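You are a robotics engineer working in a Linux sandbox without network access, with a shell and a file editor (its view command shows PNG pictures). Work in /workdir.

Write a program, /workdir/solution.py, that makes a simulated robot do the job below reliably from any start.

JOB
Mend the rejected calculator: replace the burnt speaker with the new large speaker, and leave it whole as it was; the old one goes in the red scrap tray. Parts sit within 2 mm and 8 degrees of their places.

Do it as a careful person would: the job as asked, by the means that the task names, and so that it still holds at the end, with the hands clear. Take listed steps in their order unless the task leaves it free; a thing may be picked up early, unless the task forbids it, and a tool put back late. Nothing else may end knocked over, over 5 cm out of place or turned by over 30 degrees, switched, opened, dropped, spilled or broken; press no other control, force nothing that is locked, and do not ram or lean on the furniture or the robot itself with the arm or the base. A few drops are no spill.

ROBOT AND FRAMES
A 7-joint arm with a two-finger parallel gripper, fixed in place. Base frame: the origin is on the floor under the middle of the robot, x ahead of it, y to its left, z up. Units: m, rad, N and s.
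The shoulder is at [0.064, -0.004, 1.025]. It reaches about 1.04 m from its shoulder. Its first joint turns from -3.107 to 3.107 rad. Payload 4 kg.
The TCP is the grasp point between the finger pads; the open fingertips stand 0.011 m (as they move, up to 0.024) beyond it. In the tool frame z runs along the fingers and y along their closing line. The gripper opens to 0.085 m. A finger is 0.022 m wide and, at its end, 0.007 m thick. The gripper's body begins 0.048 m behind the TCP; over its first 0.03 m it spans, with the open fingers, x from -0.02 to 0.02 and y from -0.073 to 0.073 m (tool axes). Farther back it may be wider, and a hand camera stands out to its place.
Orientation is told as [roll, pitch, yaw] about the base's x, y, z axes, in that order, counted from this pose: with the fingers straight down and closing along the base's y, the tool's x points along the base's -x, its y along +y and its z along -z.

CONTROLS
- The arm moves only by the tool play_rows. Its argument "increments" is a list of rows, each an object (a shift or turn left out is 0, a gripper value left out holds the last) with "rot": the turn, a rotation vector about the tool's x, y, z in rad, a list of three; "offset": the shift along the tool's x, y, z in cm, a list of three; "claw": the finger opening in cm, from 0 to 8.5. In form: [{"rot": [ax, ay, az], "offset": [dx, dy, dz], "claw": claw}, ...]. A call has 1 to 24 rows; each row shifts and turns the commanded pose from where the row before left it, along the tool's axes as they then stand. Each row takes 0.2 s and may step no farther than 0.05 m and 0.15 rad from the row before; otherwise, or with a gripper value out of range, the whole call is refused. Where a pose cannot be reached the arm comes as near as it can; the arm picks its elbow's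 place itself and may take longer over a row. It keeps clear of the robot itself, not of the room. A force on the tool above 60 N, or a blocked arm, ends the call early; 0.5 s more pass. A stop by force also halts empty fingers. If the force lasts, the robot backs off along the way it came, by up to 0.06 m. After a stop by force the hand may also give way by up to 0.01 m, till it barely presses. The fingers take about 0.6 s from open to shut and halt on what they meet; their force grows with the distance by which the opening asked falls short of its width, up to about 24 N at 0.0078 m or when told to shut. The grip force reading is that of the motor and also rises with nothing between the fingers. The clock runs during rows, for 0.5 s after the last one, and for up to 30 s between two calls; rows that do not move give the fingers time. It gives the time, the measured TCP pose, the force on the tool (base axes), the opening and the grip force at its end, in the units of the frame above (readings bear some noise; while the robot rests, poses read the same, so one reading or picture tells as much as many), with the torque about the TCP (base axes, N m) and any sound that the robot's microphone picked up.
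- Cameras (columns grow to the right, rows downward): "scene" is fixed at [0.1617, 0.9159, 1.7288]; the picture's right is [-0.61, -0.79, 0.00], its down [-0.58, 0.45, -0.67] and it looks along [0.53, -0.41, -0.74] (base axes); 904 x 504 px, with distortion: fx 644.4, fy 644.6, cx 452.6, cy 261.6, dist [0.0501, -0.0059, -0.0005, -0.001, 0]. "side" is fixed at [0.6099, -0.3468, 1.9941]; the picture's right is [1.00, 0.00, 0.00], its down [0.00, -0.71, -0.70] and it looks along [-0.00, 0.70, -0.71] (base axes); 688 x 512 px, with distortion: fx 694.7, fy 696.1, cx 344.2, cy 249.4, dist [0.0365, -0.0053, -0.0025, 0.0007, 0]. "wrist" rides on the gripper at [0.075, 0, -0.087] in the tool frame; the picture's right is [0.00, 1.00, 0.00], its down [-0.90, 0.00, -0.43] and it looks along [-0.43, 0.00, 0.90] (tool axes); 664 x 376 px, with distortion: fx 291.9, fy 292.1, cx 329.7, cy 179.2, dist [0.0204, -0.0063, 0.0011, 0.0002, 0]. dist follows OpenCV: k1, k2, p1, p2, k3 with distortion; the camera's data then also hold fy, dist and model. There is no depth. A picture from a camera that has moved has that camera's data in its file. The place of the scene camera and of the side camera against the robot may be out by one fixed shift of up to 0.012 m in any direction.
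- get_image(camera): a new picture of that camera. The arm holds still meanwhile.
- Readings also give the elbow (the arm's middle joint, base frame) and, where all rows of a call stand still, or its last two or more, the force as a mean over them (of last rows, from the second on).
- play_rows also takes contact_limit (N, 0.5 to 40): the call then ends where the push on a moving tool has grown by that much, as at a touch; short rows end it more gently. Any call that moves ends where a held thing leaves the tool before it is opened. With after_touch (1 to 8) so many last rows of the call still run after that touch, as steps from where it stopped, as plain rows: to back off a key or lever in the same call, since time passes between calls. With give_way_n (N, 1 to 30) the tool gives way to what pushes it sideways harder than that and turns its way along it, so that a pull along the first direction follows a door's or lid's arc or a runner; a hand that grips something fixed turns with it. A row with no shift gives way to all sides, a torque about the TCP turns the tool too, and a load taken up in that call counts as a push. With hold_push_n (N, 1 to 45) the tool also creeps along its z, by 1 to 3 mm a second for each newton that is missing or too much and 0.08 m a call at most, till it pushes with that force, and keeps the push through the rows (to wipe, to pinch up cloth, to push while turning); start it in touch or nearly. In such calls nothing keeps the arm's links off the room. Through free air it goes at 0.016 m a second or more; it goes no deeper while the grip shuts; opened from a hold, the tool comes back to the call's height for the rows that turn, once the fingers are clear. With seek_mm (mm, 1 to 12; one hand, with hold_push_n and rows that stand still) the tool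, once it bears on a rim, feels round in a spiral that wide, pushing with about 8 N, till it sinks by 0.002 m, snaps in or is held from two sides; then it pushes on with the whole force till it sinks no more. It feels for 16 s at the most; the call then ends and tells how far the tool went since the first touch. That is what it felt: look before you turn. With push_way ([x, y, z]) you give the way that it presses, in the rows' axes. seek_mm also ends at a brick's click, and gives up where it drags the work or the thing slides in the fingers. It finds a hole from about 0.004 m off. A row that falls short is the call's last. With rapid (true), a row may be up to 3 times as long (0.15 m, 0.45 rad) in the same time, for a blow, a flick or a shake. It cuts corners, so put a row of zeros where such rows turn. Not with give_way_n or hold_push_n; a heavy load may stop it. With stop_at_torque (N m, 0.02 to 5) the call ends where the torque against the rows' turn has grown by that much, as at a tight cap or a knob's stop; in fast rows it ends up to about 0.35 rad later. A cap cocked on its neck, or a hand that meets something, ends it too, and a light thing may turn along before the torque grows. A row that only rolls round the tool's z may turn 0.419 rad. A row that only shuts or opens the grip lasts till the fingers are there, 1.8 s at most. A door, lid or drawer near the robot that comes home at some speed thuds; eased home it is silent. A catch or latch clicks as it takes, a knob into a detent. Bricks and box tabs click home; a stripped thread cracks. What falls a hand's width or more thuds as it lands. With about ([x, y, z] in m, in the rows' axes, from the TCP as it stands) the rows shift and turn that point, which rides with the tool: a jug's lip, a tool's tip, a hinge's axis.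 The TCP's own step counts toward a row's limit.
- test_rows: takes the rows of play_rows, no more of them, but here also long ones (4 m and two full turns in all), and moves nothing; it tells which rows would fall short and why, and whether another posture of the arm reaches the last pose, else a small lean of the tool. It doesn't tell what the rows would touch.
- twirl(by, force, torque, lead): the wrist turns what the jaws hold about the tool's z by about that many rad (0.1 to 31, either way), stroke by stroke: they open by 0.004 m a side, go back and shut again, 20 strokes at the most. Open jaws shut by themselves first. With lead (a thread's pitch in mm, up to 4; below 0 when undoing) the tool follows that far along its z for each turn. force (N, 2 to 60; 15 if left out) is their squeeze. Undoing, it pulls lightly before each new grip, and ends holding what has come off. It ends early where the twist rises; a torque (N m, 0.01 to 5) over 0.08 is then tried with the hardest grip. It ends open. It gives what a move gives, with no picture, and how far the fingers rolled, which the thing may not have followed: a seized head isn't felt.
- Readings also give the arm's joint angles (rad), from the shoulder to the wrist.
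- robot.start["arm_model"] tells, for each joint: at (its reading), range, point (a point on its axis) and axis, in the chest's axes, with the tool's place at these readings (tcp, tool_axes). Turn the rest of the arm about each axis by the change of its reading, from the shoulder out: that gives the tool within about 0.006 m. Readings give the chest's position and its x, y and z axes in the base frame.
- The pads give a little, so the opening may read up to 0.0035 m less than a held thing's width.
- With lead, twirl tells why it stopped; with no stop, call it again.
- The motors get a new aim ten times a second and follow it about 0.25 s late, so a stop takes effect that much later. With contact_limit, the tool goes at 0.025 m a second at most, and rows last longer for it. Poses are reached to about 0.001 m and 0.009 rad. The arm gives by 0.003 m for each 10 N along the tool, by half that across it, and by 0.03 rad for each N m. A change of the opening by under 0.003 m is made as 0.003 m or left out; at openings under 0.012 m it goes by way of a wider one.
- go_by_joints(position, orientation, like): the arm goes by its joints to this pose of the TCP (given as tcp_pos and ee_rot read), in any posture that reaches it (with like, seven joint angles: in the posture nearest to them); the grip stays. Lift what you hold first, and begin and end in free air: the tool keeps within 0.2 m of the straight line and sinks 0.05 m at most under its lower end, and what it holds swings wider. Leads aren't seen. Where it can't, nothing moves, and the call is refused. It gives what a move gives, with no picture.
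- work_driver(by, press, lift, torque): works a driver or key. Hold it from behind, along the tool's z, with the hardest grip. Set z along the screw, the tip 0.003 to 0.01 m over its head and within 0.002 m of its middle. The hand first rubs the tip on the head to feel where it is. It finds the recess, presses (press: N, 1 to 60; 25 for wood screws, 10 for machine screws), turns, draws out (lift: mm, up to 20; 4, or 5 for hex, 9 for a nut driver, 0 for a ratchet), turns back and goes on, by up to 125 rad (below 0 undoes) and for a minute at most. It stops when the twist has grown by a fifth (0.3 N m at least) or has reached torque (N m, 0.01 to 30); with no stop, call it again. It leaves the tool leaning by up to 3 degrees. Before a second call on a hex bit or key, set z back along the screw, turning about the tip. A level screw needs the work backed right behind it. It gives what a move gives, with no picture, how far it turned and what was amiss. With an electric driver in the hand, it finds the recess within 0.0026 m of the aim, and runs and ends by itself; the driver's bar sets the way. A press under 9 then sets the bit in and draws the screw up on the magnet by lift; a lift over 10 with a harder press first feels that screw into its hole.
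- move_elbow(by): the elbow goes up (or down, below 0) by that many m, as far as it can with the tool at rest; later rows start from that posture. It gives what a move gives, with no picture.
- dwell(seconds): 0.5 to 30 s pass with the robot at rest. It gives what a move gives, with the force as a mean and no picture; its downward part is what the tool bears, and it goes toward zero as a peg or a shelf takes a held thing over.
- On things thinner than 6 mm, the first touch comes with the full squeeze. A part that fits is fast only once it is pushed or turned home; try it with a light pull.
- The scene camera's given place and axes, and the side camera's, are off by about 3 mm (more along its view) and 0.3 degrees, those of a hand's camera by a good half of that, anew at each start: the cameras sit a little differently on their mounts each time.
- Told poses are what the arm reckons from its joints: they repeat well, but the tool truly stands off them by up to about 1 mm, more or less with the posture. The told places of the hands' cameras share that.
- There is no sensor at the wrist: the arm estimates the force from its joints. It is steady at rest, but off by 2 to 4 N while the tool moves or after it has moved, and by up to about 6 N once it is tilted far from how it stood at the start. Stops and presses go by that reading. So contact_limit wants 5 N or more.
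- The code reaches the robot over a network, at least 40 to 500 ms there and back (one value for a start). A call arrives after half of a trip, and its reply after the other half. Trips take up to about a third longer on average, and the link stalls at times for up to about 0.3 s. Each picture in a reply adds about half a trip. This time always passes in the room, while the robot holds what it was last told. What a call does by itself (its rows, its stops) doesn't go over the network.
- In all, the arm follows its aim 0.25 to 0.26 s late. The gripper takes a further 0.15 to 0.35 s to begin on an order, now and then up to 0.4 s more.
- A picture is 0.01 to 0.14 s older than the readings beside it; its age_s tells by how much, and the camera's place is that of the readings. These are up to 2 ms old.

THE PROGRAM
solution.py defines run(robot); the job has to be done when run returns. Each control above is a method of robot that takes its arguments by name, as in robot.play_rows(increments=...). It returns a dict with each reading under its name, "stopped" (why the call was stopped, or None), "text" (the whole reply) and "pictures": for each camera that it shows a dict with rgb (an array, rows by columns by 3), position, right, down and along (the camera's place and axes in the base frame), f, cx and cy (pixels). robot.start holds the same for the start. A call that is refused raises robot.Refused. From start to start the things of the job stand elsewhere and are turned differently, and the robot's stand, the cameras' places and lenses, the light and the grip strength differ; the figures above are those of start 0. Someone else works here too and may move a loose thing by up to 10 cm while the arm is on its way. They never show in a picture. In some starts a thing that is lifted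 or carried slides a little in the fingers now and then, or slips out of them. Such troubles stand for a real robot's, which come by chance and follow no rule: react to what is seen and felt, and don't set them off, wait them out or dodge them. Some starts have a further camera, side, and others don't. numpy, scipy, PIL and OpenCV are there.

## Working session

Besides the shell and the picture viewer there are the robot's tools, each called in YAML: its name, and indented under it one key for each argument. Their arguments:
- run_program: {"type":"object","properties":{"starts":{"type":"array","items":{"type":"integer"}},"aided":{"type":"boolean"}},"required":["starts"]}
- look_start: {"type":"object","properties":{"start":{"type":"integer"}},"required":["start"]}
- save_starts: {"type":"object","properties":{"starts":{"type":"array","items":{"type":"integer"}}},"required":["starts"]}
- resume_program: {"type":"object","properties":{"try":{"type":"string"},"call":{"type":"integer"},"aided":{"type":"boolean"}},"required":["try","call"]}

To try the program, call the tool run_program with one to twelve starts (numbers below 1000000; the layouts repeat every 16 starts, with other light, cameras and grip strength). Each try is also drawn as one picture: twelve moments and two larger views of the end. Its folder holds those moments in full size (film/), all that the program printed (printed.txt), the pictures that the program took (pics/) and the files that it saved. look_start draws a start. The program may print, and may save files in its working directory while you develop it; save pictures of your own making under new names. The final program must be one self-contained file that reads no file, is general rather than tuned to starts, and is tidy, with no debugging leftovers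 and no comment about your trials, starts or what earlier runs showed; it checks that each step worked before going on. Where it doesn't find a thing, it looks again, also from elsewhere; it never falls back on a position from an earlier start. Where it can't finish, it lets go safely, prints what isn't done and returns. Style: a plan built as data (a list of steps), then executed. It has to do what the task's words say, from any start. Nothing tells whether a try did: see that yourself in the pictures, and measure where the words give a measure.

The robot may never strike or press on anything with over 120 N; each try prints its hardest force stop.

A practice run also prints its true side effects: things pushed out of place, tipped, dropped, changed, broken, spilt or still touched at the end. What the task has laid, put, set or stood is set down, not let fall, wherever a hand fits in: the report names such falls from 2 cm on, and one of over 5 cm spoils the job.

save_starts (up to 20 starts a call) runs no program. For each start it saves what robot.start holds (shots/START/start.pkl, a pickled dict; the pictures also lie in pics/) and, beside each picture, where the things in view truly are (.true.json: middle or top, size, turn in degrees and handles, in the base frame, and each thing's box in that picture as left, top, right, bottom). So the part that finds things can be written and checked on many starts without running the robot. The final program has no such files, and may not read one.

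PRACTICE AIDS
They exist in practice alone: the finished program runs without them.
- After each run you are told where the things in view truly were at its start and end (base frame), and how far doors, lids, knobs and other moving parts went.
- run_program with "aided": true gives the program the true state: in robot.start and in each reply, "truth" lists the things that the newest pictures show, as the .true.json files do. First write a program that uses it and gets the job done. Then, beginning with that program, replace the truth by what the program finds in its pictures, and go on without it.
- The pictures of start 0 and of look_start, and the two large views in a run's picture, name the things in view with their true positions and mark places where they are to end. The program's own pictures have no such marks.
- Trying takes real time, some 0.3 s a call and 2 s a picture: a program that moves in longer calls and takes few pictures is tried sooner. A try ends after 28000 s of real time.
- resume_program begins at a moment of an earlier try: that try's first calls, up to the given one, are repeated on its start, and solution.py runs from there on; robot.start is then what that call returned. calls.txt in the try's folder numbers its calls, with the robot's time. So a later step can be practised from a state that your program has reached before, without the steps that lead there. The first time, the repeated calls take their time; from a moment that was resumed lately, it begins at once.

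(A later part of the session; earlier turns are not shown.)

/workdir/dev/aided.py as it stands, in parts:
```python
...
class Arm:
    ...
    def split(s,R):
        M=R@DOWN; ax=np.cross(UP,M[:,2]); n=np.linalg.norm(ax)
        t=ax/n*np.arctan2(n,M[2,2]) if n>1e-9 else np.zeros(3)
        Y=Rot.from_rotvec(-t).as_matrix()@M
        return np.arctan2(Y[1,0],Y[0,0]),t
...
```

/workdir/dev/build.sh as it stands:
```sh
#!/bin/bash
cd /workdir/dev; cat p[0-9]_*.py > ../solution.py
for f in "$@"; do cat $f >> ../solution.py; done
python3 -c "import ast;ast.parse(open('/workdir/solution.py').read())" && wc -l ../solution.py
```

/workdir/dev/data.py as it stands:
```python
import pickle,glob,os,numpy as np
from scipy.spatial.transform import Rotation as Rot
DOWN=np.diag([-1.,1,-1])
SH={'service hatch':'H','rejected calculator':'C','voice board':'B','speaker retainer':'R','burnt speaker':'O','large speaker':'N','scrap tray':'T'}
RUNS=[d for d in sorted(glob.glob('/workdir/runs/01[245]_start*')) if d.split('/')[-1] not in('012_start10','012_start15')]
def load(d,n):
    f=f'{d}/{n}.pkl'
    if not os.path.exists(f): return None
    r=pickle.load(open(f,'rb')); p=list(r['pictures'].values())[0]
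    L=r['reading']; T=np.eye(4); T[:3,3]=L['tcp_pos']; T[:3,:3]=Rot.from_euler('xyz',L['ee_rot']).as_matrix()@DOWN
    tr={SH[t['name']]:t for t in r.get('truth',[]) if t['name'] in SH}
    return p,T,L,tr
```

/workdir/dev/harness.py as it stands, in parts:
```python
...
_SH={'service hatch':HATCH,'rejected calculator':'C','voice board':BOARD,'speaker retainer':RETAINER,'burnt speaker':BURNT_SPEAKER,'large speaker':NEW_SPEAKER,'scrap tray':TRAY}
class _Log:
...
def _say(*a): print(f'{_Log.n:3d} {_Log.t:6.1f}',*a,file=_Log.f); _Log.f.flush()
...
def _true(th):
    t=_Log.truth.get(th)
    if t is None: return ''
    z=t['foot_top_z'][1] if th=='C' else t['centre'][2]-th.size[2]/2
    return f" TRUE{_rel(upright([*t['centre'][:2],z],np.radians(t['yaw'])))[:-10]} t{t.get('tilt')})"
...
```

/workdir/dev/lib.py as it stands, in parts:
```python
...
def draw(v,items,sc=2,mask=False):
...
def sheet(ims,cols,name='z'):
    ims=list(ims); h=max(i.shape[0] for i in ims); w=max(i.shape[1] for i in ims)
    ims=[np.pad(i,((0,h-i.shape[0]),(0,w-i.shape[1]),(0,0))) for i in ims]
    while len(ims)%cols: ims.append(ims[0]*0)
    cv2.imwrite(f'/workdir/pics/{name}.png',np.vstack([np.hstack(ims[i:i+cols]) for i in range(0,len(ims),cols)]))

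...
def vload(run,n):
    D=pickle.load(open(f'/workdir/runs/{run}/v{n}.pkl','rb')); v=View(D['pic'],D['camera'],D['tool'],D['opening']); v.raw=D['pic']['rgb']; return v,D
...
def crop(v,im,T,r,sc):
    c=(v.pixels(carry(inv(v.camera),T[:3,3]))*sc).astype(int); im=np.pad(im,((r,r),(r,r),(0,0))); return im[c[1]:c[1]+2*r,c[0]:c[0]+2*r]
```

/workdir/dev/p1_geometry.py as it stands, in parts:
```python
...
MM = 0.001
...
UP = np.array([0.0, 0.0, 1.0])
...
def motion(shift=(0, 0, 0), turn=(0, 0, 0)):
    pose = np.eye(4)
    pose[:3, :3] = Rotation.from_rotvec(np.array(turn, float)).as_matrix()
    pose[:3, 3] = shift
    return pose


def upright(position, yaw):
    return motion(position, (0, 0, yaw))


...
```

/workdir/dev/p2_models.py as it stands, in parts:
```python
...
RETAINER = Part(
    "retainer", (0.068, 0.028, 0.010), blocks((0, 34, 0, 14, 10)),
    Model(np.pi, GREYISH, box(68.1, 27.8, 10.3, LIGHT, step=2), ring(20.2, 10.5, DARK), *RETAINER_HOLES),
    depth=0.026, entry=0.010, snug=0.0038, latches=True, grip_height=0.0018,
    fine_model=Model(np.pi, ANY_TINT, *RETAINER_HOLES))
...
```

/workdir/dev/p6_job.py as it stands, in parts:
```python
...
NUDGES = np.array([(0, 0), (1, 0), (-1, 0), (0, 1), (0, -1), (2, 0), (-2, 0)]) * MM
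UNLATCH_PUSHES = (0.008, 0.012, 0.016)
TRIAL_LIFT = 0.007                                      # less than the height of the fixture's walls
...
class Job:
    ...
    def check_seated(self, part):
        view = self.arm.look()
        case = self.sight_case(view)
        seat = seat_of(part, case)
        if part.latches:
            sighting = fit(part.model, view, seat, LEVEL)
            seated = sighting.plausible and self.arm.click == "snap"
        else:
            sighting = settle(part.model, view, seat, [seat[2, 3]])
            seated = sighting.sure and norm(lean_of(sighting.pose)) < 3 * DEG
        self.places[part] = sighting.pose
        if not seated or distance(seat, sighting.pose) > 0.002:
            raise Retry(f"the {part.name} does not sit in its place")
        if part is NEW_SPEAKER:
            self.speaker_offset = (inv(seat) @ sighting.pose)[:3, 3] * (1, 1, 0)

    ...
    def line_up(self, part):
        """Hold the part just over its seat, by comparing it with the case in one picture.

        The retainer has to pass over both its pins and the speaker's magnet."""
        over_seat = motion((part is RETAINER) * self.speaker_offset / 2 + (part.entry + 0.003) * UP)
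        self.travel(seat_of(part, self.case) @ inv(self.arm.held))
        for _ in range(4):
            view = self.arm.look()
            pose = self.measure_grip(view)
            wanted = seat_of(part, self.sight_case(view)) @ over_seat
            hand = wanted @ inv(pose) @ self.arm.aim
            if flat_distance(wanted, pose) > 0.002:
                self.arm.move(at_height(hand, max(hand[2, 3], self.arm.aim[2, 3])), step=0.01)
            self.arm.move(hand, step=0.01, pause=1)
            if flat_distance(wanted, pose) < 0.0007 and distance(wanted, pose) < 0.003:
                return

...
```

View /workdir/pics/z.png

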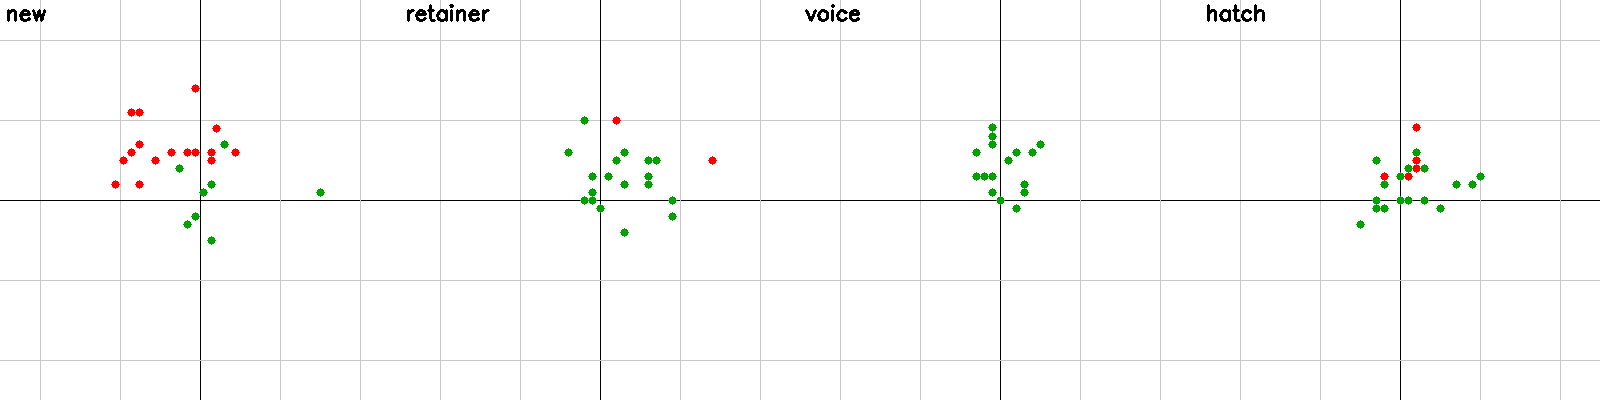

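```bash
cd /workdir/dev; python3 - <<'E'
def sub(f,a,b,n=1):
    s=open(f).read(); assert s.count(a)>=1,(f,a); open(f,'w').write(s.replace(a,b,n))
sub('p6_job.py','''UNLATCH_PUSHES =''','''AIM_OFF = np.array([0.4, -0.4, 0]) * MM                 # for the camera's slant and the arm's creep as it sinks
UNLATCH_PUSHES =''')
sub('p6_job.py','''        over_seat = motion((part is RETAINER) * self.speaker_offset / 2 + (part.entry + 0.003) * UP)
''','''        off_centre = self.speaker_offset / 2 if part is RETAINER else 0
        over_seat = motion(AIM_OFF + off_centre + (part.entry + 0.003) * UP)
''')
sub('p6_job.py',"self.speaker_offset = (inv(seat) @ sighting.pose)[:3, 3] * (1, 1, 0)","self.speaker_offset = (inv(seat) @ sighting.pose)[:3, 3] * (1, 1, 0)")
E
cat > x_drop.py <<'E'

_rng=None; _done={}
DROPS_PER_STEP=1
def SABOTAGE(r,kw):
    global _rng
    j=_Log.job
    if _rng is None: _rng=np.random.default_rng(int(abs(r.start['pictures']['wrist']['rgb'].astype(int).sum())+SEED)%100000)
    if j is None or j.arm.part is None or j.arm.part in j.latched or not j.arm.grip.plain: return None
    rows=kw['increments']
    if 'offset' not in rows[0] or np.hypot(*rows[0]['offset'][:2])*len(rows)<8 or _done.get(_Log.step,0)>=DROPS_PER_STEP: return None
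    _done[_Log.step]=_done.get(_Log.step,0)+1
    k=int(_rng.integers(0,max(1,len(rows)-2)))
    new=[dict(x) for x in rows[:k+3]]
    new[k]['claw']=j.arm.grip.width*100+1.0
    r.play_rows(increments=new)
    out=dict(r.play_rows(increments=[{'claw':0}])); out['stopped']='sabotage'
    p=j.arm.part; tr=r.get_image(camera='scene').get('truth',[])
    _Log.truth={_SH[t['name']]:t for t in tr if t['name'] in _SH and 'centre' in t}
    _say('SAB',p.name,k,len(rows),_true(p))
    return out
SEED=0
E
cat > dsum.py <<'E'
import sys,re,glob
for d in sorted(sum([glob.glob('/workdir/runs/'+a) for a in sys.argv[1:]],[])):
    L=open(d+'/log.txt').read().splitlines(); print(d.split('/')[-1], 'OK' if 'whole again' in open(d+'/printed.txt').read() else 'FAILED'); cur=None
    for l in L+['0 0 STEP']:
        w=l.split()
        if len(w)<3: continue
        if w[2] in('STEP','SAB') or (w[2]=='EXC' and w[3]=='Dropped' and cur is None):
            if cur: print('  ',' '.join(cur)[:420])
            cur=None
            if w[2]!='STEP': cur=[w[0],w[3] if w[2]=='SAB' else 'REAL']; first=True
        elif cur is not None:
            if w[2]=='look': pic=w[4]
            if w[2]=='resight' and first: cur.append(f'v{pic} '+l[l.index('('):]); first=False
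            elif w[2]=='find': cur.append('f'+w[-3])
            elif w[2]=='EXC' and w[3] not in('Dropped',): cur.append('!'+(w[3] if w[3]!='Retry' else '_'.join(w[4:7])+'_'+w[-1]))
            elif w[2]=='grip' and not first and (float(w[-3])>=0.4 or float(w[-1])>0.4): cur.append(f'g({w[-9]},{w[-3]},{w[-1]})')
E
./build.sh harness.py x_drop.py
```

```text
1351 ../solution.py
```

run_program:
  starts: [0,1,2,3,4,5]
  aided: true

```text
start 0: the program ran to its end; ended at 241 s after 185 calls; force stops 0; side effects: none; picture: runs/023_start0/film.png
truly, at the start (base frame, m): large speaker middle [0.501, 0.382, 0.767], turned -126.0 degrees; service hatch middle [0.463, 0.52, 0.804], turned -45.0 degrees; red scrap tray top [0.643, 0.385, 0.764], turned -67.0 degrees; rejected calculator middle [0.463, 0.52, 0.783], turned -45.0 degrees; scrap tray middle [0.643, 0.385, 0.772], turned -67.0 degrees
truly, at the end (base frame, m): large speaker middle [0.557, 0.325, 0.767], turned -129.0 degrees; speaker retainer middle [0.62, 0.266, 0.765], turned -135.0 degrees; service hatch middle [0.309, 0.605, 0.768], turned -135.0 degrees; burnt speaker middle [0.633, 0.38, 0.776], turned 116.0 degrees; red scrap tray top [0.643, 0.385, 0.764], turned -67.0 degrees; scrap tray middle [0.643, 0.385, 0.772], turned -67.0 degrees; hand brush middle [0.7, 0.488, 0.799], turned -42.0 degrees; rejected calculator middle [0.463, 0.52, 0.783], turned -45.0 degrees; marker pen middle [0.643, 0.644, 0.769], turned -39.0 degrees; cross screwdriver middle [0.693, 0.693, 0.775], turned -49.0 degrees; masking tape middle [0.891, 0.566, 0.772], turned -45.0 degrees
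truly, parts that move: desk fan vanes turns from 0 (shut) to 180 (open) degrees: 0 at the start, 0 to 0 on the way, 0 at the end; desk fan speed dial turns from 0 (shut) to 120 (open) degrees: 0 at the start, 0 to 0 on the way, 0 at the end; top drawer unit drawer slides from 0 (shut) to 455 (open) mm: 0 at the start, 0 to 0 on the way, 0 at the end
take the hatch off: the hatch slipped out of the fingers
take the hatch off: the hatch is not where it was
take the voice board out: the voice board slipped out of the fingers
take the voice board out: the voice board is not where it was
take the retainer out: the retainer slipped out of the fingers
take the retainer out: the retainer is not where it was
take the retainer out: the retainer is not where it was
take the retainer out: something is in the way of the retainer
lay the burnt speaker in the scrap tray: the burnt speaker slipped out of the fingers
Stopped, because the burnt speaker is nowhere to be seen. Not done: lay the burnt speaker in the scrap tray; put the new speaker in; put the retainer back; put the voice board back; put the hatch back; take the hand away.
calls 173 pics 42 t 241 cpu 26

start 1: the program ran to its end; ended at 265 s after 195 calls; force stops 0; side effects: none; picture: runs/023_start1/film.png
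truly, at the start (base frame, m): large speaker middle [0.623, 0.212, 0.767], turned -28.0 degrees; service hatch middle [0.534, 0.378, 0.804], turned -45.0 degrees; red scrap tray top [0.718, 0.143, 0.764], turned -72.0 degrees; rejected calculator middle [0.534, 0.378, 0.783], turned -45.0 degrees; red reject bin middle [0.212, 0.707, 0.822], turned -45.0 degrees
truly, at the end (base frame, m): large speaker middle [0.623, 0.212, 0.767], turned -28.0 degrees; speaker retainer middle [0.428, 0.573, 0.765], turned -135.0 degrees; voice board middle [0.322, 0.515, 0.765], turned -134.0 degrees; service hatch middle [0.382, 0.462, 0.768], turned -134.0 degrees; burnt speaker middle [0.674, 0.223, 0.767], turned 59.0 degrees; red scrap tray top [0.718, 0.143, 0.764], turned -72.0 degrees; scrap tray middle [0.718, 0.143, 0.772], turned -72.0 degrees; hand brush middle [0.771, 0.346, 0.799], turned -42.0 degrees; rejected calculator middle [0.534, 0.378, 0.783], turned -45.0 degrees; marker pen middle [0.714, 0.502, 0.769], turned -39.0 degrees; cross screwdriver middle [0.764, 0.552, 0.775], turned -49.0 degrees; masking tape middle [0.962, 0.424, 0.772], turned -45.0 degrees
truly, parts that move: desk fan vanes turns from 0 (shut) to 180 (open) degrees: 0 at the start, 0 to 0 on the way, 0 at the end; desk fan speed dial turns from 0 (shut) to 120 (open) degrees: 0 at the start, 0 to 0 on the way, 0 at the end; top drawer unit drawer slides from 0 (shut) to 455 (open) mm: 0 at the start, 0 to 0 on the way, 0 at the end
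take the hatch off: the hatch slipped out of the fingers
take the hatch off: the hatch is not where it was
take the voice board out: the voice board slipped out of the fingers
take the voice board out: the voice board is not where it was
take the retainer out: the retainer slipped out of the fingers
take the retainer out: the retainer is not where it was
take the retainer out: the fingers did not close on the retainer
take the retainer out: the fingers did not close on the retainer
lay the burnt speaker in the scrap tray: the burnt speaker slipped out of the fingers
Stopped, because the burnt speaker is nowhere to be seen. Not done: lay the burnt speaker in the scrap tray; put the new speaker in; put the retainer back; put the voice board back; put the hatch back; take the hand away.
calls 183 pics 43 t 265 cpu 18

start 2: the program ran to its end; ended at 382 s after 351 calls; force stops 0; side effects: none; picture: runs/023_start2/film.png
truly, at the start (base frame, m): large speaker middle [0.486, 0.338, 0.767], turned 91.0 degrees; service hatch middle [0.428, 0.485, 0.804], turned -45.0 degrees; red scrap tray top [0.597, 0.293, 0.764], turned -54.0 degrees; rejected calculator middle [0.428, 0.485, 0.783], turned -45.0 degrees
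truly, at the end (base frame, m): large speaker middle [0.428, 0.485, 0.777], turned 79.0 degrees; service hatch middle [0.427, 0.484, 0.804], turned -45.0 degrees; burnt speaker middle [0.599, 0.292, 0.771], turned -48.0 degrees; red scrap tray top [0.597, 0.293, 0.764], turned -54.0 degrees; rejected calculator middle [0.427, 0.484, 0.783], turned -45.0 degrees; marker pen middle [0.608, 0.608, 0.769], turned -39.0 degrees; hand brush middle [0.665, 0.453, 0.799], turned -42.0 degrees; scrap tray middle [0.597, 0.293, 0.772], turned -54.0 degrees; cross screwdriver middle [0.657, 0.658, 0.775], turned -49.0 degrees; pliers middle [0.71, 0.708, 0.768], turned -37.0 degrees; desk fan vanes middle [0.466, 0.878, 1.025], turned to 0.0 degrees (shut 0.0, open 180.0); desk fan speed dial middle [0.437, 0.873, 0.807], turned to 0.0 degrees (shut 0.0, open 120.0); desk fan middle [0.506, 0.885, 0.959], turned -80.0 degrees
truly, parts that move: desk fan vanes turns from 0 (shut) to 180 (open) degrees: 0 at the start, 0 to 0 on the way, 0 at the end; desk fan speed dial turns from 0 (shut) to 120 (open) degrees: 0 at the start, 0 to 0 on the way, 0 at the end; top drawer unit drawer slides from 0 (shut) to 455 (open) mm: 0 at the start, 0 to 0 on the way, 0 at the end
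take the hatch off: the hatch slipped out of the fingers
take the hatch off: the hatch is not where it was
take the hatch off: the hatch is not where it was
take the voice board out: the voice board slipped out of the fingers
take the voice board out: the voice board is not where it was
take the retainer out: the retainer slipped out of the fingers
take the retainer out: the retainer is not where it was
lay the burnt speaker in the scrap tray: the burnt speaker slipped out of the fingers
lay the burnt speaker in the scrap tray: the burnt speaker is not where it was
put the new speaker in: the new speaker slipped out of the fingers
put the new speaker in: the new speaker is not where it was
put the retainer back: the retainer slipped out of the fingers
put the retainer back: the retainer is not where it was
put the voice board back: the voice board slipped out of the fingers
put the voice board back: the voice board is not where it was
put the hatch back: the hatch slipped out of the fingers
put the hatch back: the hatch is not where it was
The calculator has its new speaker and is whole again; the burnt one is in the scrap tray.
calls 327 pics 75 t 382 cpu 19

start 3: the program ran to its end; ended at 412 s after 347 calls; force stops 0; side effects: none; picture: runs/023_start3/film.png
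truly, at the start (base frame, m): large speaker middle [0.562, 0.314, 0.767], turned 135.0 degrees; service hatch middle [0.498, 0.485, 0.804], turned -45.0 degrees; red scrap tray top [0.709, 0.288, 0.764], turned -33.0 degrees; rejected calculator middle [0.498, 0.485, 0.783], turned -45.0 degrees
truly, at the end (base frame, m): large speaker middle [0.499, 0.485, 0.777], turned 135.0 degrees; service hatch middle [0.499, 0.484, 0.804], turned -45.0 degrees; burnt speaker middle [0.708, 0.289, 0.771], turned -32.0 degrees; red scrap tray top [0.709, 0.288, 0.764], turned -33.0 degrees; rejected calculator middle [0.499, 0.484, 0.783], turned -45.0 degrees; marker pen middle [0.679, 0.608, 0.769], turned -39.0 degrees; hand brush middle [0.735, 0.453, 0.799], turned -42.0 degrees; cross screwdriver middle [0.728, 0.658, 0.775], turned -49.0 degrees; scrap tray middle [0.709, 0.288, 0.772], turned -33.0 degrees; pliers middle [0.781, 0.708, 0.768], turned -37.0 degrees; desk fan vanes middle [0.536, 0.878, 1.025], turned to 0.0 degrees (shut 0.0, open 180.0); desk fan speed dial middle [0.508, 0.873, 0.807], turned to 0.0 degrees (shut 0.0, open 120.0); desk fan middle [0.577, 0.885, 0.959], turned -80.0 degrees
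truly, parts that move: desk fan vanes turns from 0 (shut) to 180 (open) degrees: 0 at the start, 0 to 0 on the way, 0 at the end; desk fan speed dial turns from 0 (shut) to 120 (open) degrees: 0 at the start, 0 to 0 on the way, 0 at the end
take the hatch off: the hatch slipped out of the fingers
take the hatch off: the hatch is not where it was
take the voice board out: the voice board slipped out of the fingers
take the voice board out: the voice board is not where it was
take the retainer out: the retainer slipped out of the fingers
take the retainer out: the retainer is not where it was
lay the burnt speaker in the scrap tray: the burnt speaker slipped out of the fingers
lay the burnt speaker in the scrap tray: the burnt speaker is not where it was
put the new speaker in: the new speaker slipped out of the fingers
put the new speaker in: the new speaker is not where it was
put the new speaker in: the new speaker is not where it was
put the retainer back: the retainer slipped out of the fingers
put the retainer back: the retainer is not where it was
put the voice board back: the voice board slipped out of the fingers
put the voice board back: the voice board is not where it was
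put the hatch back: the hatch slipped out of the fingers
put the hatch back: the hatch is not where it was
The calculator has its new speaker and is whole again; the burnt one is in the scrap tray.
calls 323 pics 78 t 412 cpu 19

start 4: the program ran to its end; ended at 273 s after 205 calls; force stops 0; side effects: none; picture: runs/023_start4/film.png
truly, at the start (base frame, m): large speaker middle [0.539, 0.33, 0.767], turned 27.0 degrees; service hatch middle [0.463, 0.52, 0.804], turned -45.0 degrees; red scrap tray top [0.614, 0.412, 0.764], turned -90.0 degrees
truly, at the end (base frame, m): large speaker middle [0.471, 0.49, 0.782], turned -123.0 degrees; speaker retainer middle [0.604, 0.283, 0.765], turned -135.0 degrees; service hatch middle [0.31, 0.605, 0.768], turned -135.0 degrees; burnt speaker middle [0.614, 0.413, 0.771], turned -46.0 degrees; red scrap tray top [0.614, 0.413, 0.764], turned -90.0 degrees; scrap tray middle [0.614, 0.413, 0.772], turned -90.0 degrees; hand brush middle [0.7, 0.488, 0.799], turned -42.0 degrees; rejected calculator middle [0.463, 0.52, 0.783], turned -45.0 degrees; marker pen middle [0.643, 0.644, 0.769], turned -39.0 degrees; cross screwdriver middle [0.693, 0.693, 0.775], turned -49.0 degrees; masking tape middle [0.891, 0.566, 0.772], turned -45.0 degrees
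truly, parts that move: desk fan vanes turns from 0 (shut) to 180 (open) degrees: 0 at the start, 0 to 0 on the way, 0 at the end; desk fan speed dial turns from 0 (shut) to 120 (open) degrees: 0 at the start, 0 to 0 on the way, 0 at the end
take the hatch off: the hatch slipped out of the fingers
take the hatch off: the hatch is not where it was
take the voice board out: the voice board slipped out of the fingers
take the voice board out: the voice board is not where it was
take the retainer out: the retainer slipped out of the fingers
take the retainer out: the retainer is not where it was
lay the burnt speaker in the scrap tray: the burnt speaker slipped out of the fingers
lay the burnt speaker in the scrap tray: the burnt speaker is not where it was
put the new speaker in: the new speaker slipped out of the fingers
Stopped, because the new speaker is nowhere to be seen. Not done: put the new speaker in; put the retainer back; put the voice board back; put the hatch back; take the hand away.
calls 190 pics 49 t 272 cpu 21

start 5: the program ran to its end; ended at 593 s after 536 calls; force stops 0; side effects: none; picture: runs/023_start5/film.png
truly, at the start (base frame, m): large speaker middle [0.434, 0.295, 0.767], turned 1.0 degrees; service hatch middle [0.392, 0.449, 0.804], turned -45.0 degrees; red scrap tray top [0.567, 0.235, 0.764], turned -27.0 degrees; red reject bin middle [0.07, 0.778, 0.822], turned -45.0 degrees; rejected calculator middle [0.392, 0.449, 0.783], turned -45.0 degrees
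truly, at the end (base frame, m): large speaker middle [0.391, 0.448, 0.777], turned 0.0 degrees; speaker retainer middle [0.459, 0.289, 0.765], turned -135.0 degrees; voice board middle [0.179, 0.588, 0.765], turned -135.0 degrees; service hatch middle [0.239, 0.534, 0.768], turned -135.0 degrees; burnt speaker middle [0.567, 0.234, 0.771], turned -27.0 degrees; red scrap tray top [0.567, 0.235, 0.764], turned -27.0 degrees; scrap tray middle [0.567, 0.235, 0.772], turned -27.0 degrees; rejected calculator middle [0.392, 0.449, 0.783], turned -45.0 degrees; hand brush middle [0.629, 0.417, 0.799], turned -42.0 degrees; marker pen middle [0.573, 0.573, 0.769], turned -39.0 degrees; cross screwdriver middle [0.622, 0.622, 0.775], turned -49.0 degrees
truly, parts that move: desk fan vanes turns from 0 (shut) to 180 (open) degrees: 0 at the start, 0 to 0 on the way, 0 at the end; desk fan speed dial turns from 0 (shut) to 120 (open) degrees: 0 at the start, 0 to 0 on the way, 0 at the end; top drawer unit drawer slides from 0 (shut) to 455 (open) mm: 0 at the start, 0 to 0 on the way, 0 at the end
take the hatch off: the hatch slipped out of the fingers
take the hatch off: the hatch is not where it was
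take the voice board out: the voice board slipped out of the fingers
take the voice board out: the voice board is not where it was
take the retainer out: the retainer slipped out of the fingers
take the retainer out: the retainer is not where it was
lay the burnt speaker in the scrap tray: the burnt speaker slipped out of the fingers
lay the burnt speaker in the scrap tray: the burnt speaker is not where it was
lay the burnt speaker in the scrap tray: the burnt speaker is not where it was
put the new speaker in: the new speaker slipped out of the fingers
put the new speaker in: the new speaker is not where it was
put the new speaker in: stopped in row 4: the force on the tool changed by as much as was asked; the commanded pose now lies on the row's line, as far along as the tool got
put the new speaker in: the new speaker has to be taken afresh
put the retainer back: the retainer slipped out of the fingers
put the retainer back: the retainer is not where it was
put the retainer back: the retainer did not latch
put the retainer back: the retainer did not latch
put the retainer back: the retainer did not latch
put the retainer back: the retainer did not latch
put the retainer back: the retainer did not latch
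put the retainer back: the retainer did not latch
put the retainer back: the retainer did not latch
put the retainer back: the retainer did not latch
put the retainer back: the retainer did not latch
put the retainer back: the retainer did not latch
Stopped, because every attempt failed. Not done: put the retainer back; put the voice board back; put the hatch back; take the hand away.
calls 518 pics 99 t 593 cpu 23
```

```bash
cd /workdir; python3 dev/dsum.py '023*'
```

```text
023_start0 FAILED
   39 hatch f0.81 v10 (-130.1,-38.6,-37.4 y-71.1 l-0.2,-3.7)  TRUE(-130.8,-38.8,-36.2 y-71.0  t4) !Moved f0.79
   75 voice f0.76 v18 (-256.9,-56.3,-40.0 y-90.6 l-0.0,0.0)  TRUE(-256.7,-55.7,-39.2 y-90.0  t0) !Moved f0.75 f0.75
   112 retainer f0.53 f0.80 v27 (91.4,-31.6,-26.1 y-45.5 l9.0,41.0)  TRUE(92.6,-33.2,-14.2 y-52.0  t47) !Moved g(0,0.50,2.97) !Moved g(0,0.00,1.26) !something_is_in_retainer
   154 burnt f0.00 f0.00 f0.31 f0.00 f0.00 f0.39 !Unfinished
023_start1 FAILED
   41 hatch f0.96 v10 (-119.4,-37.5,-24.1 y-71.2 l8.2,-24.2)  TRUE(-123.6,-39.1,-23.8 y-71.1 l t26) !Moved
   80 voice f0.79 v18 (-183.4,-40.5,-27.4 y-67.9 l-1.0,-20.7)  TRUE(-185.8,-40.4,-26.8 y-69.1 l t20) !Moved
   117 retainer f0.99 v26 (-106.8,23.7,-37.1 y-82.2 l-0.3,-9.7)  TRUE(-108.6,23.7,-35.8 y-82.1 l t11) !Moved g(90,1.75,0.55) !the_fingers_did_retainer g(90,2.10,0.53) !the_fingers_did_retainer g(90,1.40,1.47)
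   164 burnt f0.00 f0.00 f0.00 f0.00 f0.32 f0.00 !Unfinished
023_start2 OK
   42 hatch f0.74 v10 (-100.0,-36.1,-21.3 y-59.1 l-14.9,-2.0)  TRUE(-106.0,-36.4,-14.2 y-58.0 l t25) !Moved g(90,2.60,0.30) !Moved
   82 voice f0.77 v19 (-190.7,-39.7,-29.4 y-95.6 l0.5,-23.6)  TRUE(-193.0,-40.0,-30.2 y-95.0 l t24) !Moved f0.74
   119 retainer f0.99 v27 (-131.8,36.9,-40.0 y-61.1 l-0.0,-0.0)  TRUE(-132.2,36.5,-39.2 y-61.0 l t0) !Moved
   149 burnt f0.85 v34 (62.3,-2.5,0.0 y-1.7 l-0.0,-0.0)  TRUE(62.3,-2.3,-0.2 y-2.0 l t0) !Moved
   182 new f0.88 f0.93 v45 (64.5,-28.6,0.0 y3.3 l-0.0,-0.0)  TRUE(64.4,-28.5,-0.2 y138.0 l t0) !Moved
   229 retainer f0.99 v53 (-167.9,45.5,-40.0 y-76.7 l-0.0,-0.0)  TRUE(-167.6,44.9,-39.2 y-77.0 l t0) !Moved
   265 voice f0.84 v61 (-229.7,-45.4,-40.0 y-84.7 l-0.0,-0.0)  TRUE(-229.7,-45.6,-39.2 y-85.0 l t0) !Moved
   300 hatch f0.77 v69 (-55.2,-14.3,-0.6 y-30.0 l-1.2,0.9)  TRUE(-54.4,-14.4,0.8 y-30.0 l t1) !Moved f0.39 f0.46
023_start3 OK
   39 hatch f0.91 v10 (-127.1,-39.2,-37.2 y-73.3 l-0.3,-3.9)  TRUE(-127.4,-39.6,-37.2 y-72.9  t4) !Moved
   76 voice f0.91 v18 (-204.4,-42.3,-37.1 y-74.7 l-0.9,-6.3)  TRUE(-205.2,-42.5,-37.2 y-74.9  t5) !Moved
   114 retainer f0.99 v26 (35.8,3.2,-6.9 y-29.0 l-0.5,-14.0)  TRUE(33.8,3.0,-6.2 y-28.9  t15) !Moved g(0,1.35,0.05)
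   144 burnt f0.91 v33 (138.5,6.9,-33.1 y4.8 l-0.2,-22.7)  TRUE(135.6,5.9,-34.2 y5.1  t22) !Moved f0.75 f0.78
   177 new f0.96 v43 (128.0,-60.4,-36.0 y-37.1 l-0.0,0.0)  TRUE(128.6,-60.6,-40.2 y-171.9  t0) !Moved !Moved
   214 retainer f0.98 v53 (66.8,1.0,-0.0 y-37.1 l-0.0,0.0)  TRUE(67.7,0.2,-1.2 y-36.9  t0) !Moved
   252 voice f0.73 v62 (-193.8,-48.3,-31.0 y-79.0 l2.3,-22.8)  TRUE(-196.0,-48.9,-32.2 y-78.9  t23) !Moved
   287 hatch f0.52 f0.78 v71 (-22.0,-6.3,-0.0 y-11.9 l-0.0,0.0)  TRUE(-22.1,-6.3,-1.2 y-11.9  t0) !Moved f0.42 f0.43
023_start4 FAILED
   42 hatch f0.80 v10 (-55.8,-14.5,-0.0 y-29.4 l0.0,-0.0)  TRUE(-56.0,-14.2,1.8 y-29.1  t1) !Moved f0.38
   77 voice f0.82 v18 (-203.1,-40.8,-36.0 y-75.2 l0.0,-0.0)  TRUE(-203.8,-41.4,-35.2 y-75.1  t0) !Moved f0.78 f0.80
   109 retainer f0.87 v26 (72.9,-16.2,0.0 y-23.5 l0.0,-0.0)  TRUE(72.7,-15.9,0.8 y-24.1  t0) !Moved
   139 burnt f0.91 v33 (130.1,21.8,-17.0 y-0.2 l-0.3,-0.3)  TRUE(129.4,22.1,-13.2 y-0.1  t0) !Moved f0.82
   172 new f0.39 f0.18 f0.37 f0.39 f0.36 f0.00 !Unfinished
023_start5 FAILED
   41 hatch f0.78 v10 (-51.8,-13.0,-0.0 y-22.5 l0.0,-0.0)  TRUE(-51.8,-13.2,0.6 y-22.1  t0) !Moved f0.35
   79 voice f0.79 v18 (-126.6,-39.1,-36.0 y-72.9 l0.0,-0.0)  TRUE(-126.8,-38.5,-34.4 y-73.1  t2) !Moved f0.72 f0.69
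   116 retainer f0.99 v26 (-114.9,21.9,-38.1 y-76.1 l-0.7,-4.7)  TRUE(-116.1,23.0,-35.4 y-76.1  t8) !Moved g(0,2.05,0.20)
   146 burnt f0.72 v33 (67.7,-3.1,-4.9 y3.3 l2.5,-16.4)  TRUE(62.7,-3.6,0.6 y3.9  t0) !Moved g(0,2.05,0.38) !Moved
   181 new f0.31 f0.79 v45 (29.1,-20.6,-16.9 y-16.0 l-45.4,3.2)  TRUE(28.8,-14.8,-17.4 y128.9  t48) !Moved g(-90,0.50,5.64) f0.33 f0.17 !stopped_in_row_got g(90,2.20,2.80) f0.48 f0.41 !the_new_speaker_afresh
   244 retainer f0.94 v59 (-137.3,17.0,-36.0 y-77.1 l0.0,-0.0)  TRUE(-137.3,17.3,-36.4 y-77.1  t176) !Moved !the_retainer_did_latch !the_retainer_did_latch !the_retainer_did_latch !the_retainer_did_latch !the_retainer_did_latch !the_retainer_did_latch !the_retainer_did_latch !the_retainer_did_latch !the_retainer_did_latch !the_retainer_did_latch
```

```bash
cd /workdir/dev; cat > t31.py <<'E'
from lib import *
import re
ims=[]
for run,name in [('023_start0','burnt speaker'),('023_start1','burnt speaker'),('023_start4','new speaker'),('023_start5','retainer')]:
    L=open(f'/workdir/runs/{run}/log.txt').read(); i=L.rindex('SAB'); ns=[int(x) for x in re.findall(r'look wrist (\d+)',L[i:])][:3]
    for n in ns:
        v,D=vload(run,n); t=D['truth'].get(name)
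        if t is None: ims.append(np.zeros((360,360,3),np.uint8)); continue
        T=upright(t['centre'],0); print(run,n,(inv(D['case'])@T)[:3,3]*1e3,t['tilt'],t['yaw'])
        ims.append(crop(v,draw(v,[],3),T,180,3))
sheet(ims,3)
E
python3 t31.py
```

```text
023_start0 36 [219.22  21.2  -23.2 ] 131 116.0
023_start0 37 [219.22  21.2  -23.2 ] 131 116.0
023_start0 38 [219.22  21.2  -23.2 ] 131 116.0
023_start1 37 [208.13 -11.01 -31.8 ] 180 59.0
023_start1 38 [208.13 -11.01 -31.8 ] 180 59.0
023_start1 39 [208.13 -11.01 -31.8 ] 180 59.0
023_start4 43 [ 26.74 -15.11 -16.2 ] 131 -123.0
023_start4 44 [ 26.74 -15.11 -16.2 ] 131 -123.0
023_start4 45 [ 26.74 -15.11 -16.2 ] 131 -123.0
023_start5 59 [-137.33   17.35  -31.4 ] 176 -122.0
023_start5 60 [-137.33   17.35  -31.4 ] 176 -122.0
023_start5 61 [-137.33   17.35  -31.4 ] 176 -122.0
```

View /workdir/pics/z.png

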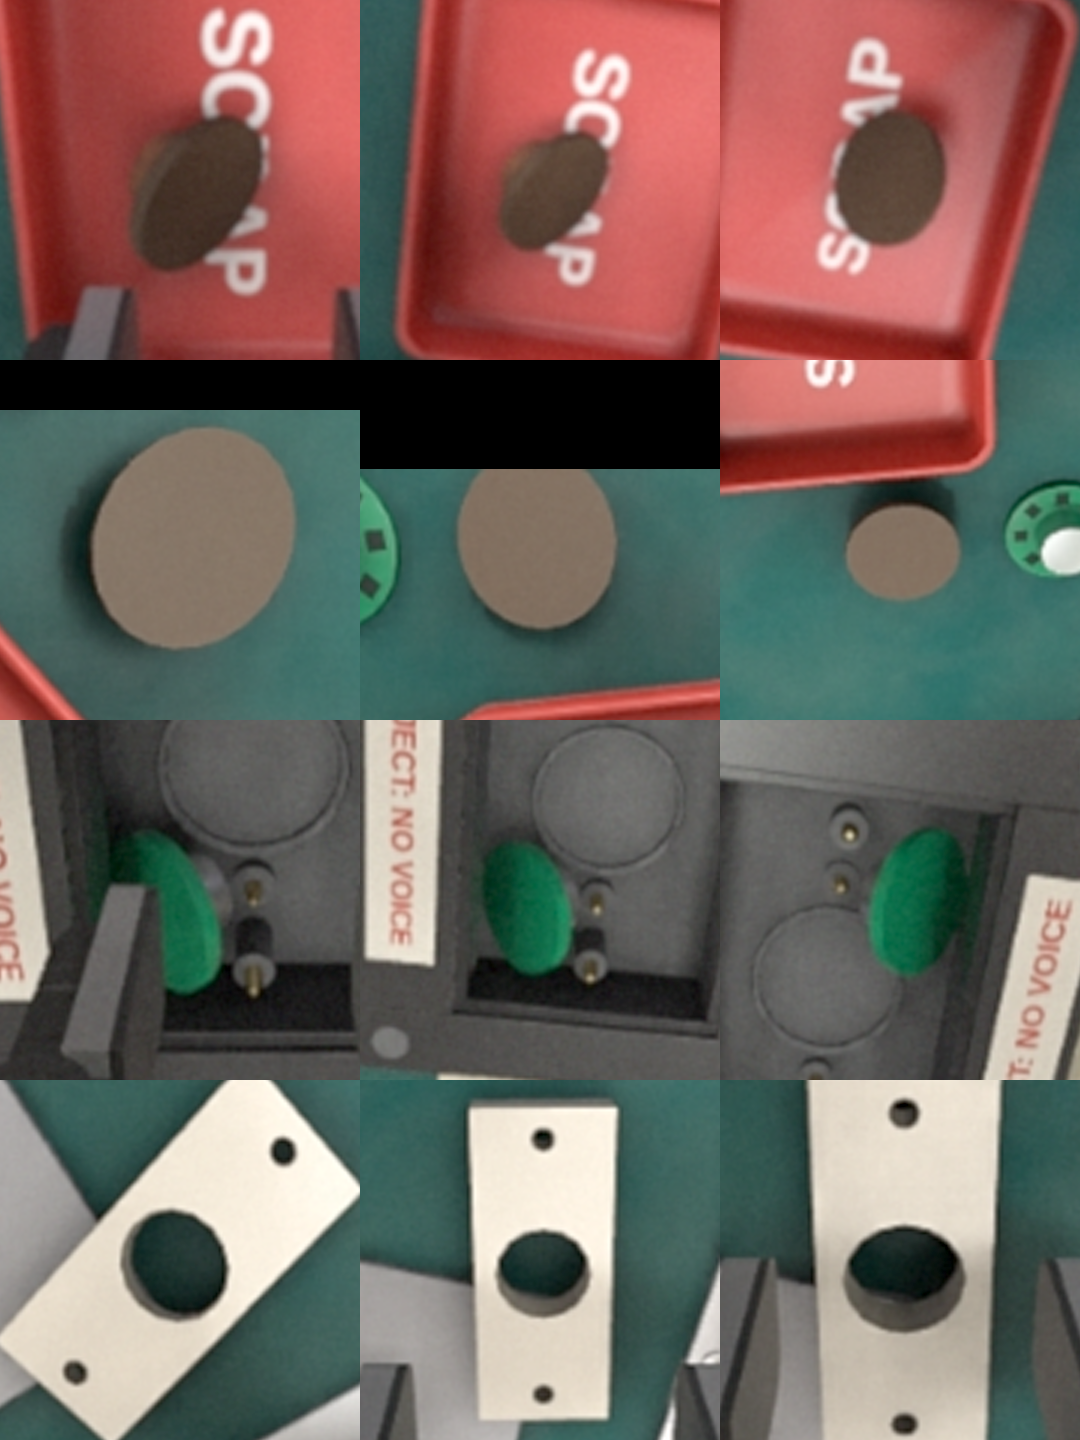

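```bash
cd /workdir; sed -n '/SAB retainer/,/STEP lay/p' runs/023_start0/log.txt | grep -v "look\|settle" | cut -c1-150 | tail -32; grep -A22 "grip retainer.*turn 90" runs/023_start1/log.txt | grep -v "look\|settle" | cut -c1-150 | head -14
```

```text
121  157.3  grip retainer [0.  0.  1.8] turn 0 w 28 op 34 odd 0.50 awk 2.97
122  161.8    arm (125.9,-45.1,90.3 y-3.8 l0.1,0.3) lag 0.1 F[-1.6 -0.4 -0.2] op 34.4 q7 1.62  
123  164.8    arm (102.6,-34.4,24.9 y-45.3 l9.4,41.3) lag -0.1 F[ 1.5 -0.8  0.5] op 34.4 q7 1.50  
124  164.8  resight retainer False (88.2,-32.7,-14.3 y-41.7 l5.9,46.4)  TRUE(92.6,-33.2,-14.2 y-52.0  t47)
124  164.8 EXC Moved the retainer is not where it was
124  164.8  grip retainer [0.  0.  1.8] turn 0 w 28 op 39 odd 0.00 awk 1.26
125  166.2    arm (102.7,-34.3,25.1 y-45.3 l9.4,41.2) lag 0.1 F[ 1.5 -0.7  0.5] op 39.2 q7 1.50  
126  167.4    arm (100.6,-34.1,24.2 y-41.7 l5.9,46.5) lag -0.8 F[ 0.5 -1.9  1.6] op 39.2 q7 1.51  
127  167.4  resight retainer True (88.0,-32.6,-14.2 y-41.6 l5.9,46.4)  TRUE(92.6,-33.2,-14.2 y-52.0  t47)
128  169.5    arm (100.6,-33.9,-2.0 y-41.7 l5.9,46.5) lag -0.0 F[ 2.  -1.3  1.3] op 39.2 q7 1.54  
129  169.5  resight retainer True (87.5,-32.7,-14.2 y-41.5 l5.5,46.5)  TRUE(92.6,-33.2,-14.2 y-52.0  t47)
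130  171.1    arm (88.5,-33.0,-13.5 y-41.2 l5.6,47.0) lag -0.5 F[ 1.4 -2.2  1.7] op 39.2 q7 1.55  
131  172.3    arm (88.5,-33.1,-13.5 y-41.2 l5.6,47.0) lag -0.3 F[ 1.4 -2.2  1.6] op 28.3 q7 1.55  
132  173.6    arm (89.3,-33.6,14.0 y-41.2 l5.6,47.0) lag 0.5 F[ 0.5  0.1 -1. ] op 28.3 q7 1.52  
133  176.8    arm (188.0,-67.6,13.4 y-89.8 l0.8,0.3) lag -0.1 F[0.1 1.3 0.3] op 28.3 q7 0.44  
134  176.8  infingers retainer (187.6,-67.7,13.7 y-89.8 l1.1,0.2) m 0.80 held [-0.2  0.2  0.7] [-0.   0.2  0.1]  TRUE(188.1,-67.9,13.8 y-90.0  t2)
135  178.5    arm (187.6,-67.8,-24.6 y-90.0 l0.3,-0.1) lag 8.1 F[-3.3 -3.9 15.4] op 28.0 q7 0.44  
135  178.5  sink 16.1
135  178.5 EXC Retry something is in the way of the retainer
136  179.9    arm (187.1,-67.6,11.5 y-89.8 l-0.0,0.2) lag 0.0 F[ 1.6 -1.6 -1.2] op 28.0 q7 0.43  
137  181.7    arm (292.1,-67.8,10.0 y-89.8 l-0.1,0.2) lag -1.5 F[ 0.1 -0.7 -0.6] op 28.0 q7 0.57  
138  181.7  infingers retainer (291.6,-68.3,11.2 y-89.7 l0.2,0.1) m 0.83 held [-0.2  0.2  0.7] [-0.   0.2  0.1]  TRUE(291.3,-67.9,11.8 y-90.0  t2)
139  183.1    arm (291.9,-68.0,-33.0 y-90.0 l-0.0,0.2) lag -0.3 F[ 1.1 -1.4  1. ] op 28.0 q7 0.58  
140  184.1    arm (290.9,-68.3,-37.2 y-89.8 l-0.1,0.2) lag -0.5 F[ 0.7 -2.8  1.5] op 28.0 q7 0.59  
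141  185.1    arm (291.2,-68.1,-39.0 y-90.0 l-0.0,0.1) lag 1.7 F[ 0.  -2.6  4.8] op 28.0 q7 0.59  
142  186.1    arm (291.2,-68.1,-39.0 y-90.0 l-0.0,0.0) lag 5.7 F[-2.5 -3.7 11. ] op 28.0 q7 0.59  
142  186.1  sink 1.7
143  186.9    arm (291.2,-68.1,-38.9 y-90.0 l-0.0,0.2) lag 0.6 F[ 0.6 -2.4  3.8] op 28.0 q7 0.59  
144  188.1    arm (291.5,-68.1,-40.0 y-90.0 l-0.0,0.1) lag -0.5 F[-0.2 -2.2  2.5] op 39.2 q7 0.59  
145  189.7    arm (291.5,-68.4,24.7 y-90.0 l-0.0,0.1) lag -0.3 F[-1.1  0.2  0.5] op 39.2 q7 0.56  
146  189.7  resight retainer True (290.2,-68.4,-40.0 y-89.9 l-0.0,0.0)  TRUE(290.6,-68.6,-39.2 y-90.0  t0)
146  189.7 STEP lay the burnt speaker in the scrap tray
122  163.8  grip retainer [0.  0.  5.3] turn 90 w 68 op 79 odd 1.75 awk 0.55
123  166.4    arm (-141.2,42.3,29.4 y-59.7 l-0.1,-0.2) lag -0.5 F[ 2.6  0.1 -0.9] op 78.8 q7 0.49  
124  169.3    arm (-110.4,24.4,24.9 y7.8 l-0.4,-9.8) lag -0.1 F[ 1.  -0.7  0. ] op 78.8 q7 1.49  
125  169.3  resight retainer True (-105.8,24.1,-37.6 y-82.5 l-0.9,-12.1)  TRUE(-108.6,23.7,-35.8 y-82.1 l t11)
126  172.1    arm (-110.0,25.1,-16.8 y7.8 l-0.6,-12.0) lag -0.0 F[ 1.7 -2.4  2. ] op 78.8 q7 1.45  
127  172.1  resight retainer True (-106.1,24.2,-37.0 y-82.2 l-0.1,-12.1)  TRUE(-108.6,23.7,-35.8 y-82.1 l t11)
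128  173.8    arm (-107.2,24.1,-31.9 y7.8 l-0.2,-12.2) lag -0.1 F[ 0.7 -0.5  1.2] op 78.8 q7 1.44  
129  176.1    arm (-108.5,25.9,-25.2 y7.9 l0.2,-12.4) lag 6.6 F[-1.4 -1.5  8.9] op 0.0 q7 1.44  
130  178.2    arm (-108.7,26.2,-25.1 y7.8 l0.3,-12.3) lag 6.8 F[ 0.4 -2.4  0.2] op 79.2 q7 1.44  
130  178.2 EXC Retry the fingers did not close on the retainer
130  178.2  grip retainer [-0.  -4.9  5.3] turn 90 w 68 op 79 odd 2.10 awk 0.53
131  179.7    arm (-107.7,24.2,24.7 y7.9 l-0.1,-12.2) lag -0.3 F[ 2.  -3.3  0.4] op 79.2 q7 1.46  
132  180.8    arm (-115.0,23.0,24.9 y7.9 l-0.1,-12.2) lag -0.1 F[ 2.4 -2.7  0. ] op 79.2 q7 1.45  
133  180.8  resight retainer True (-105.3,24.7,-38.0 y-85.3 l-0.6,-11.8)  TRUE(-109.3,24.5,-35.8 y-85.1 l t12)
```

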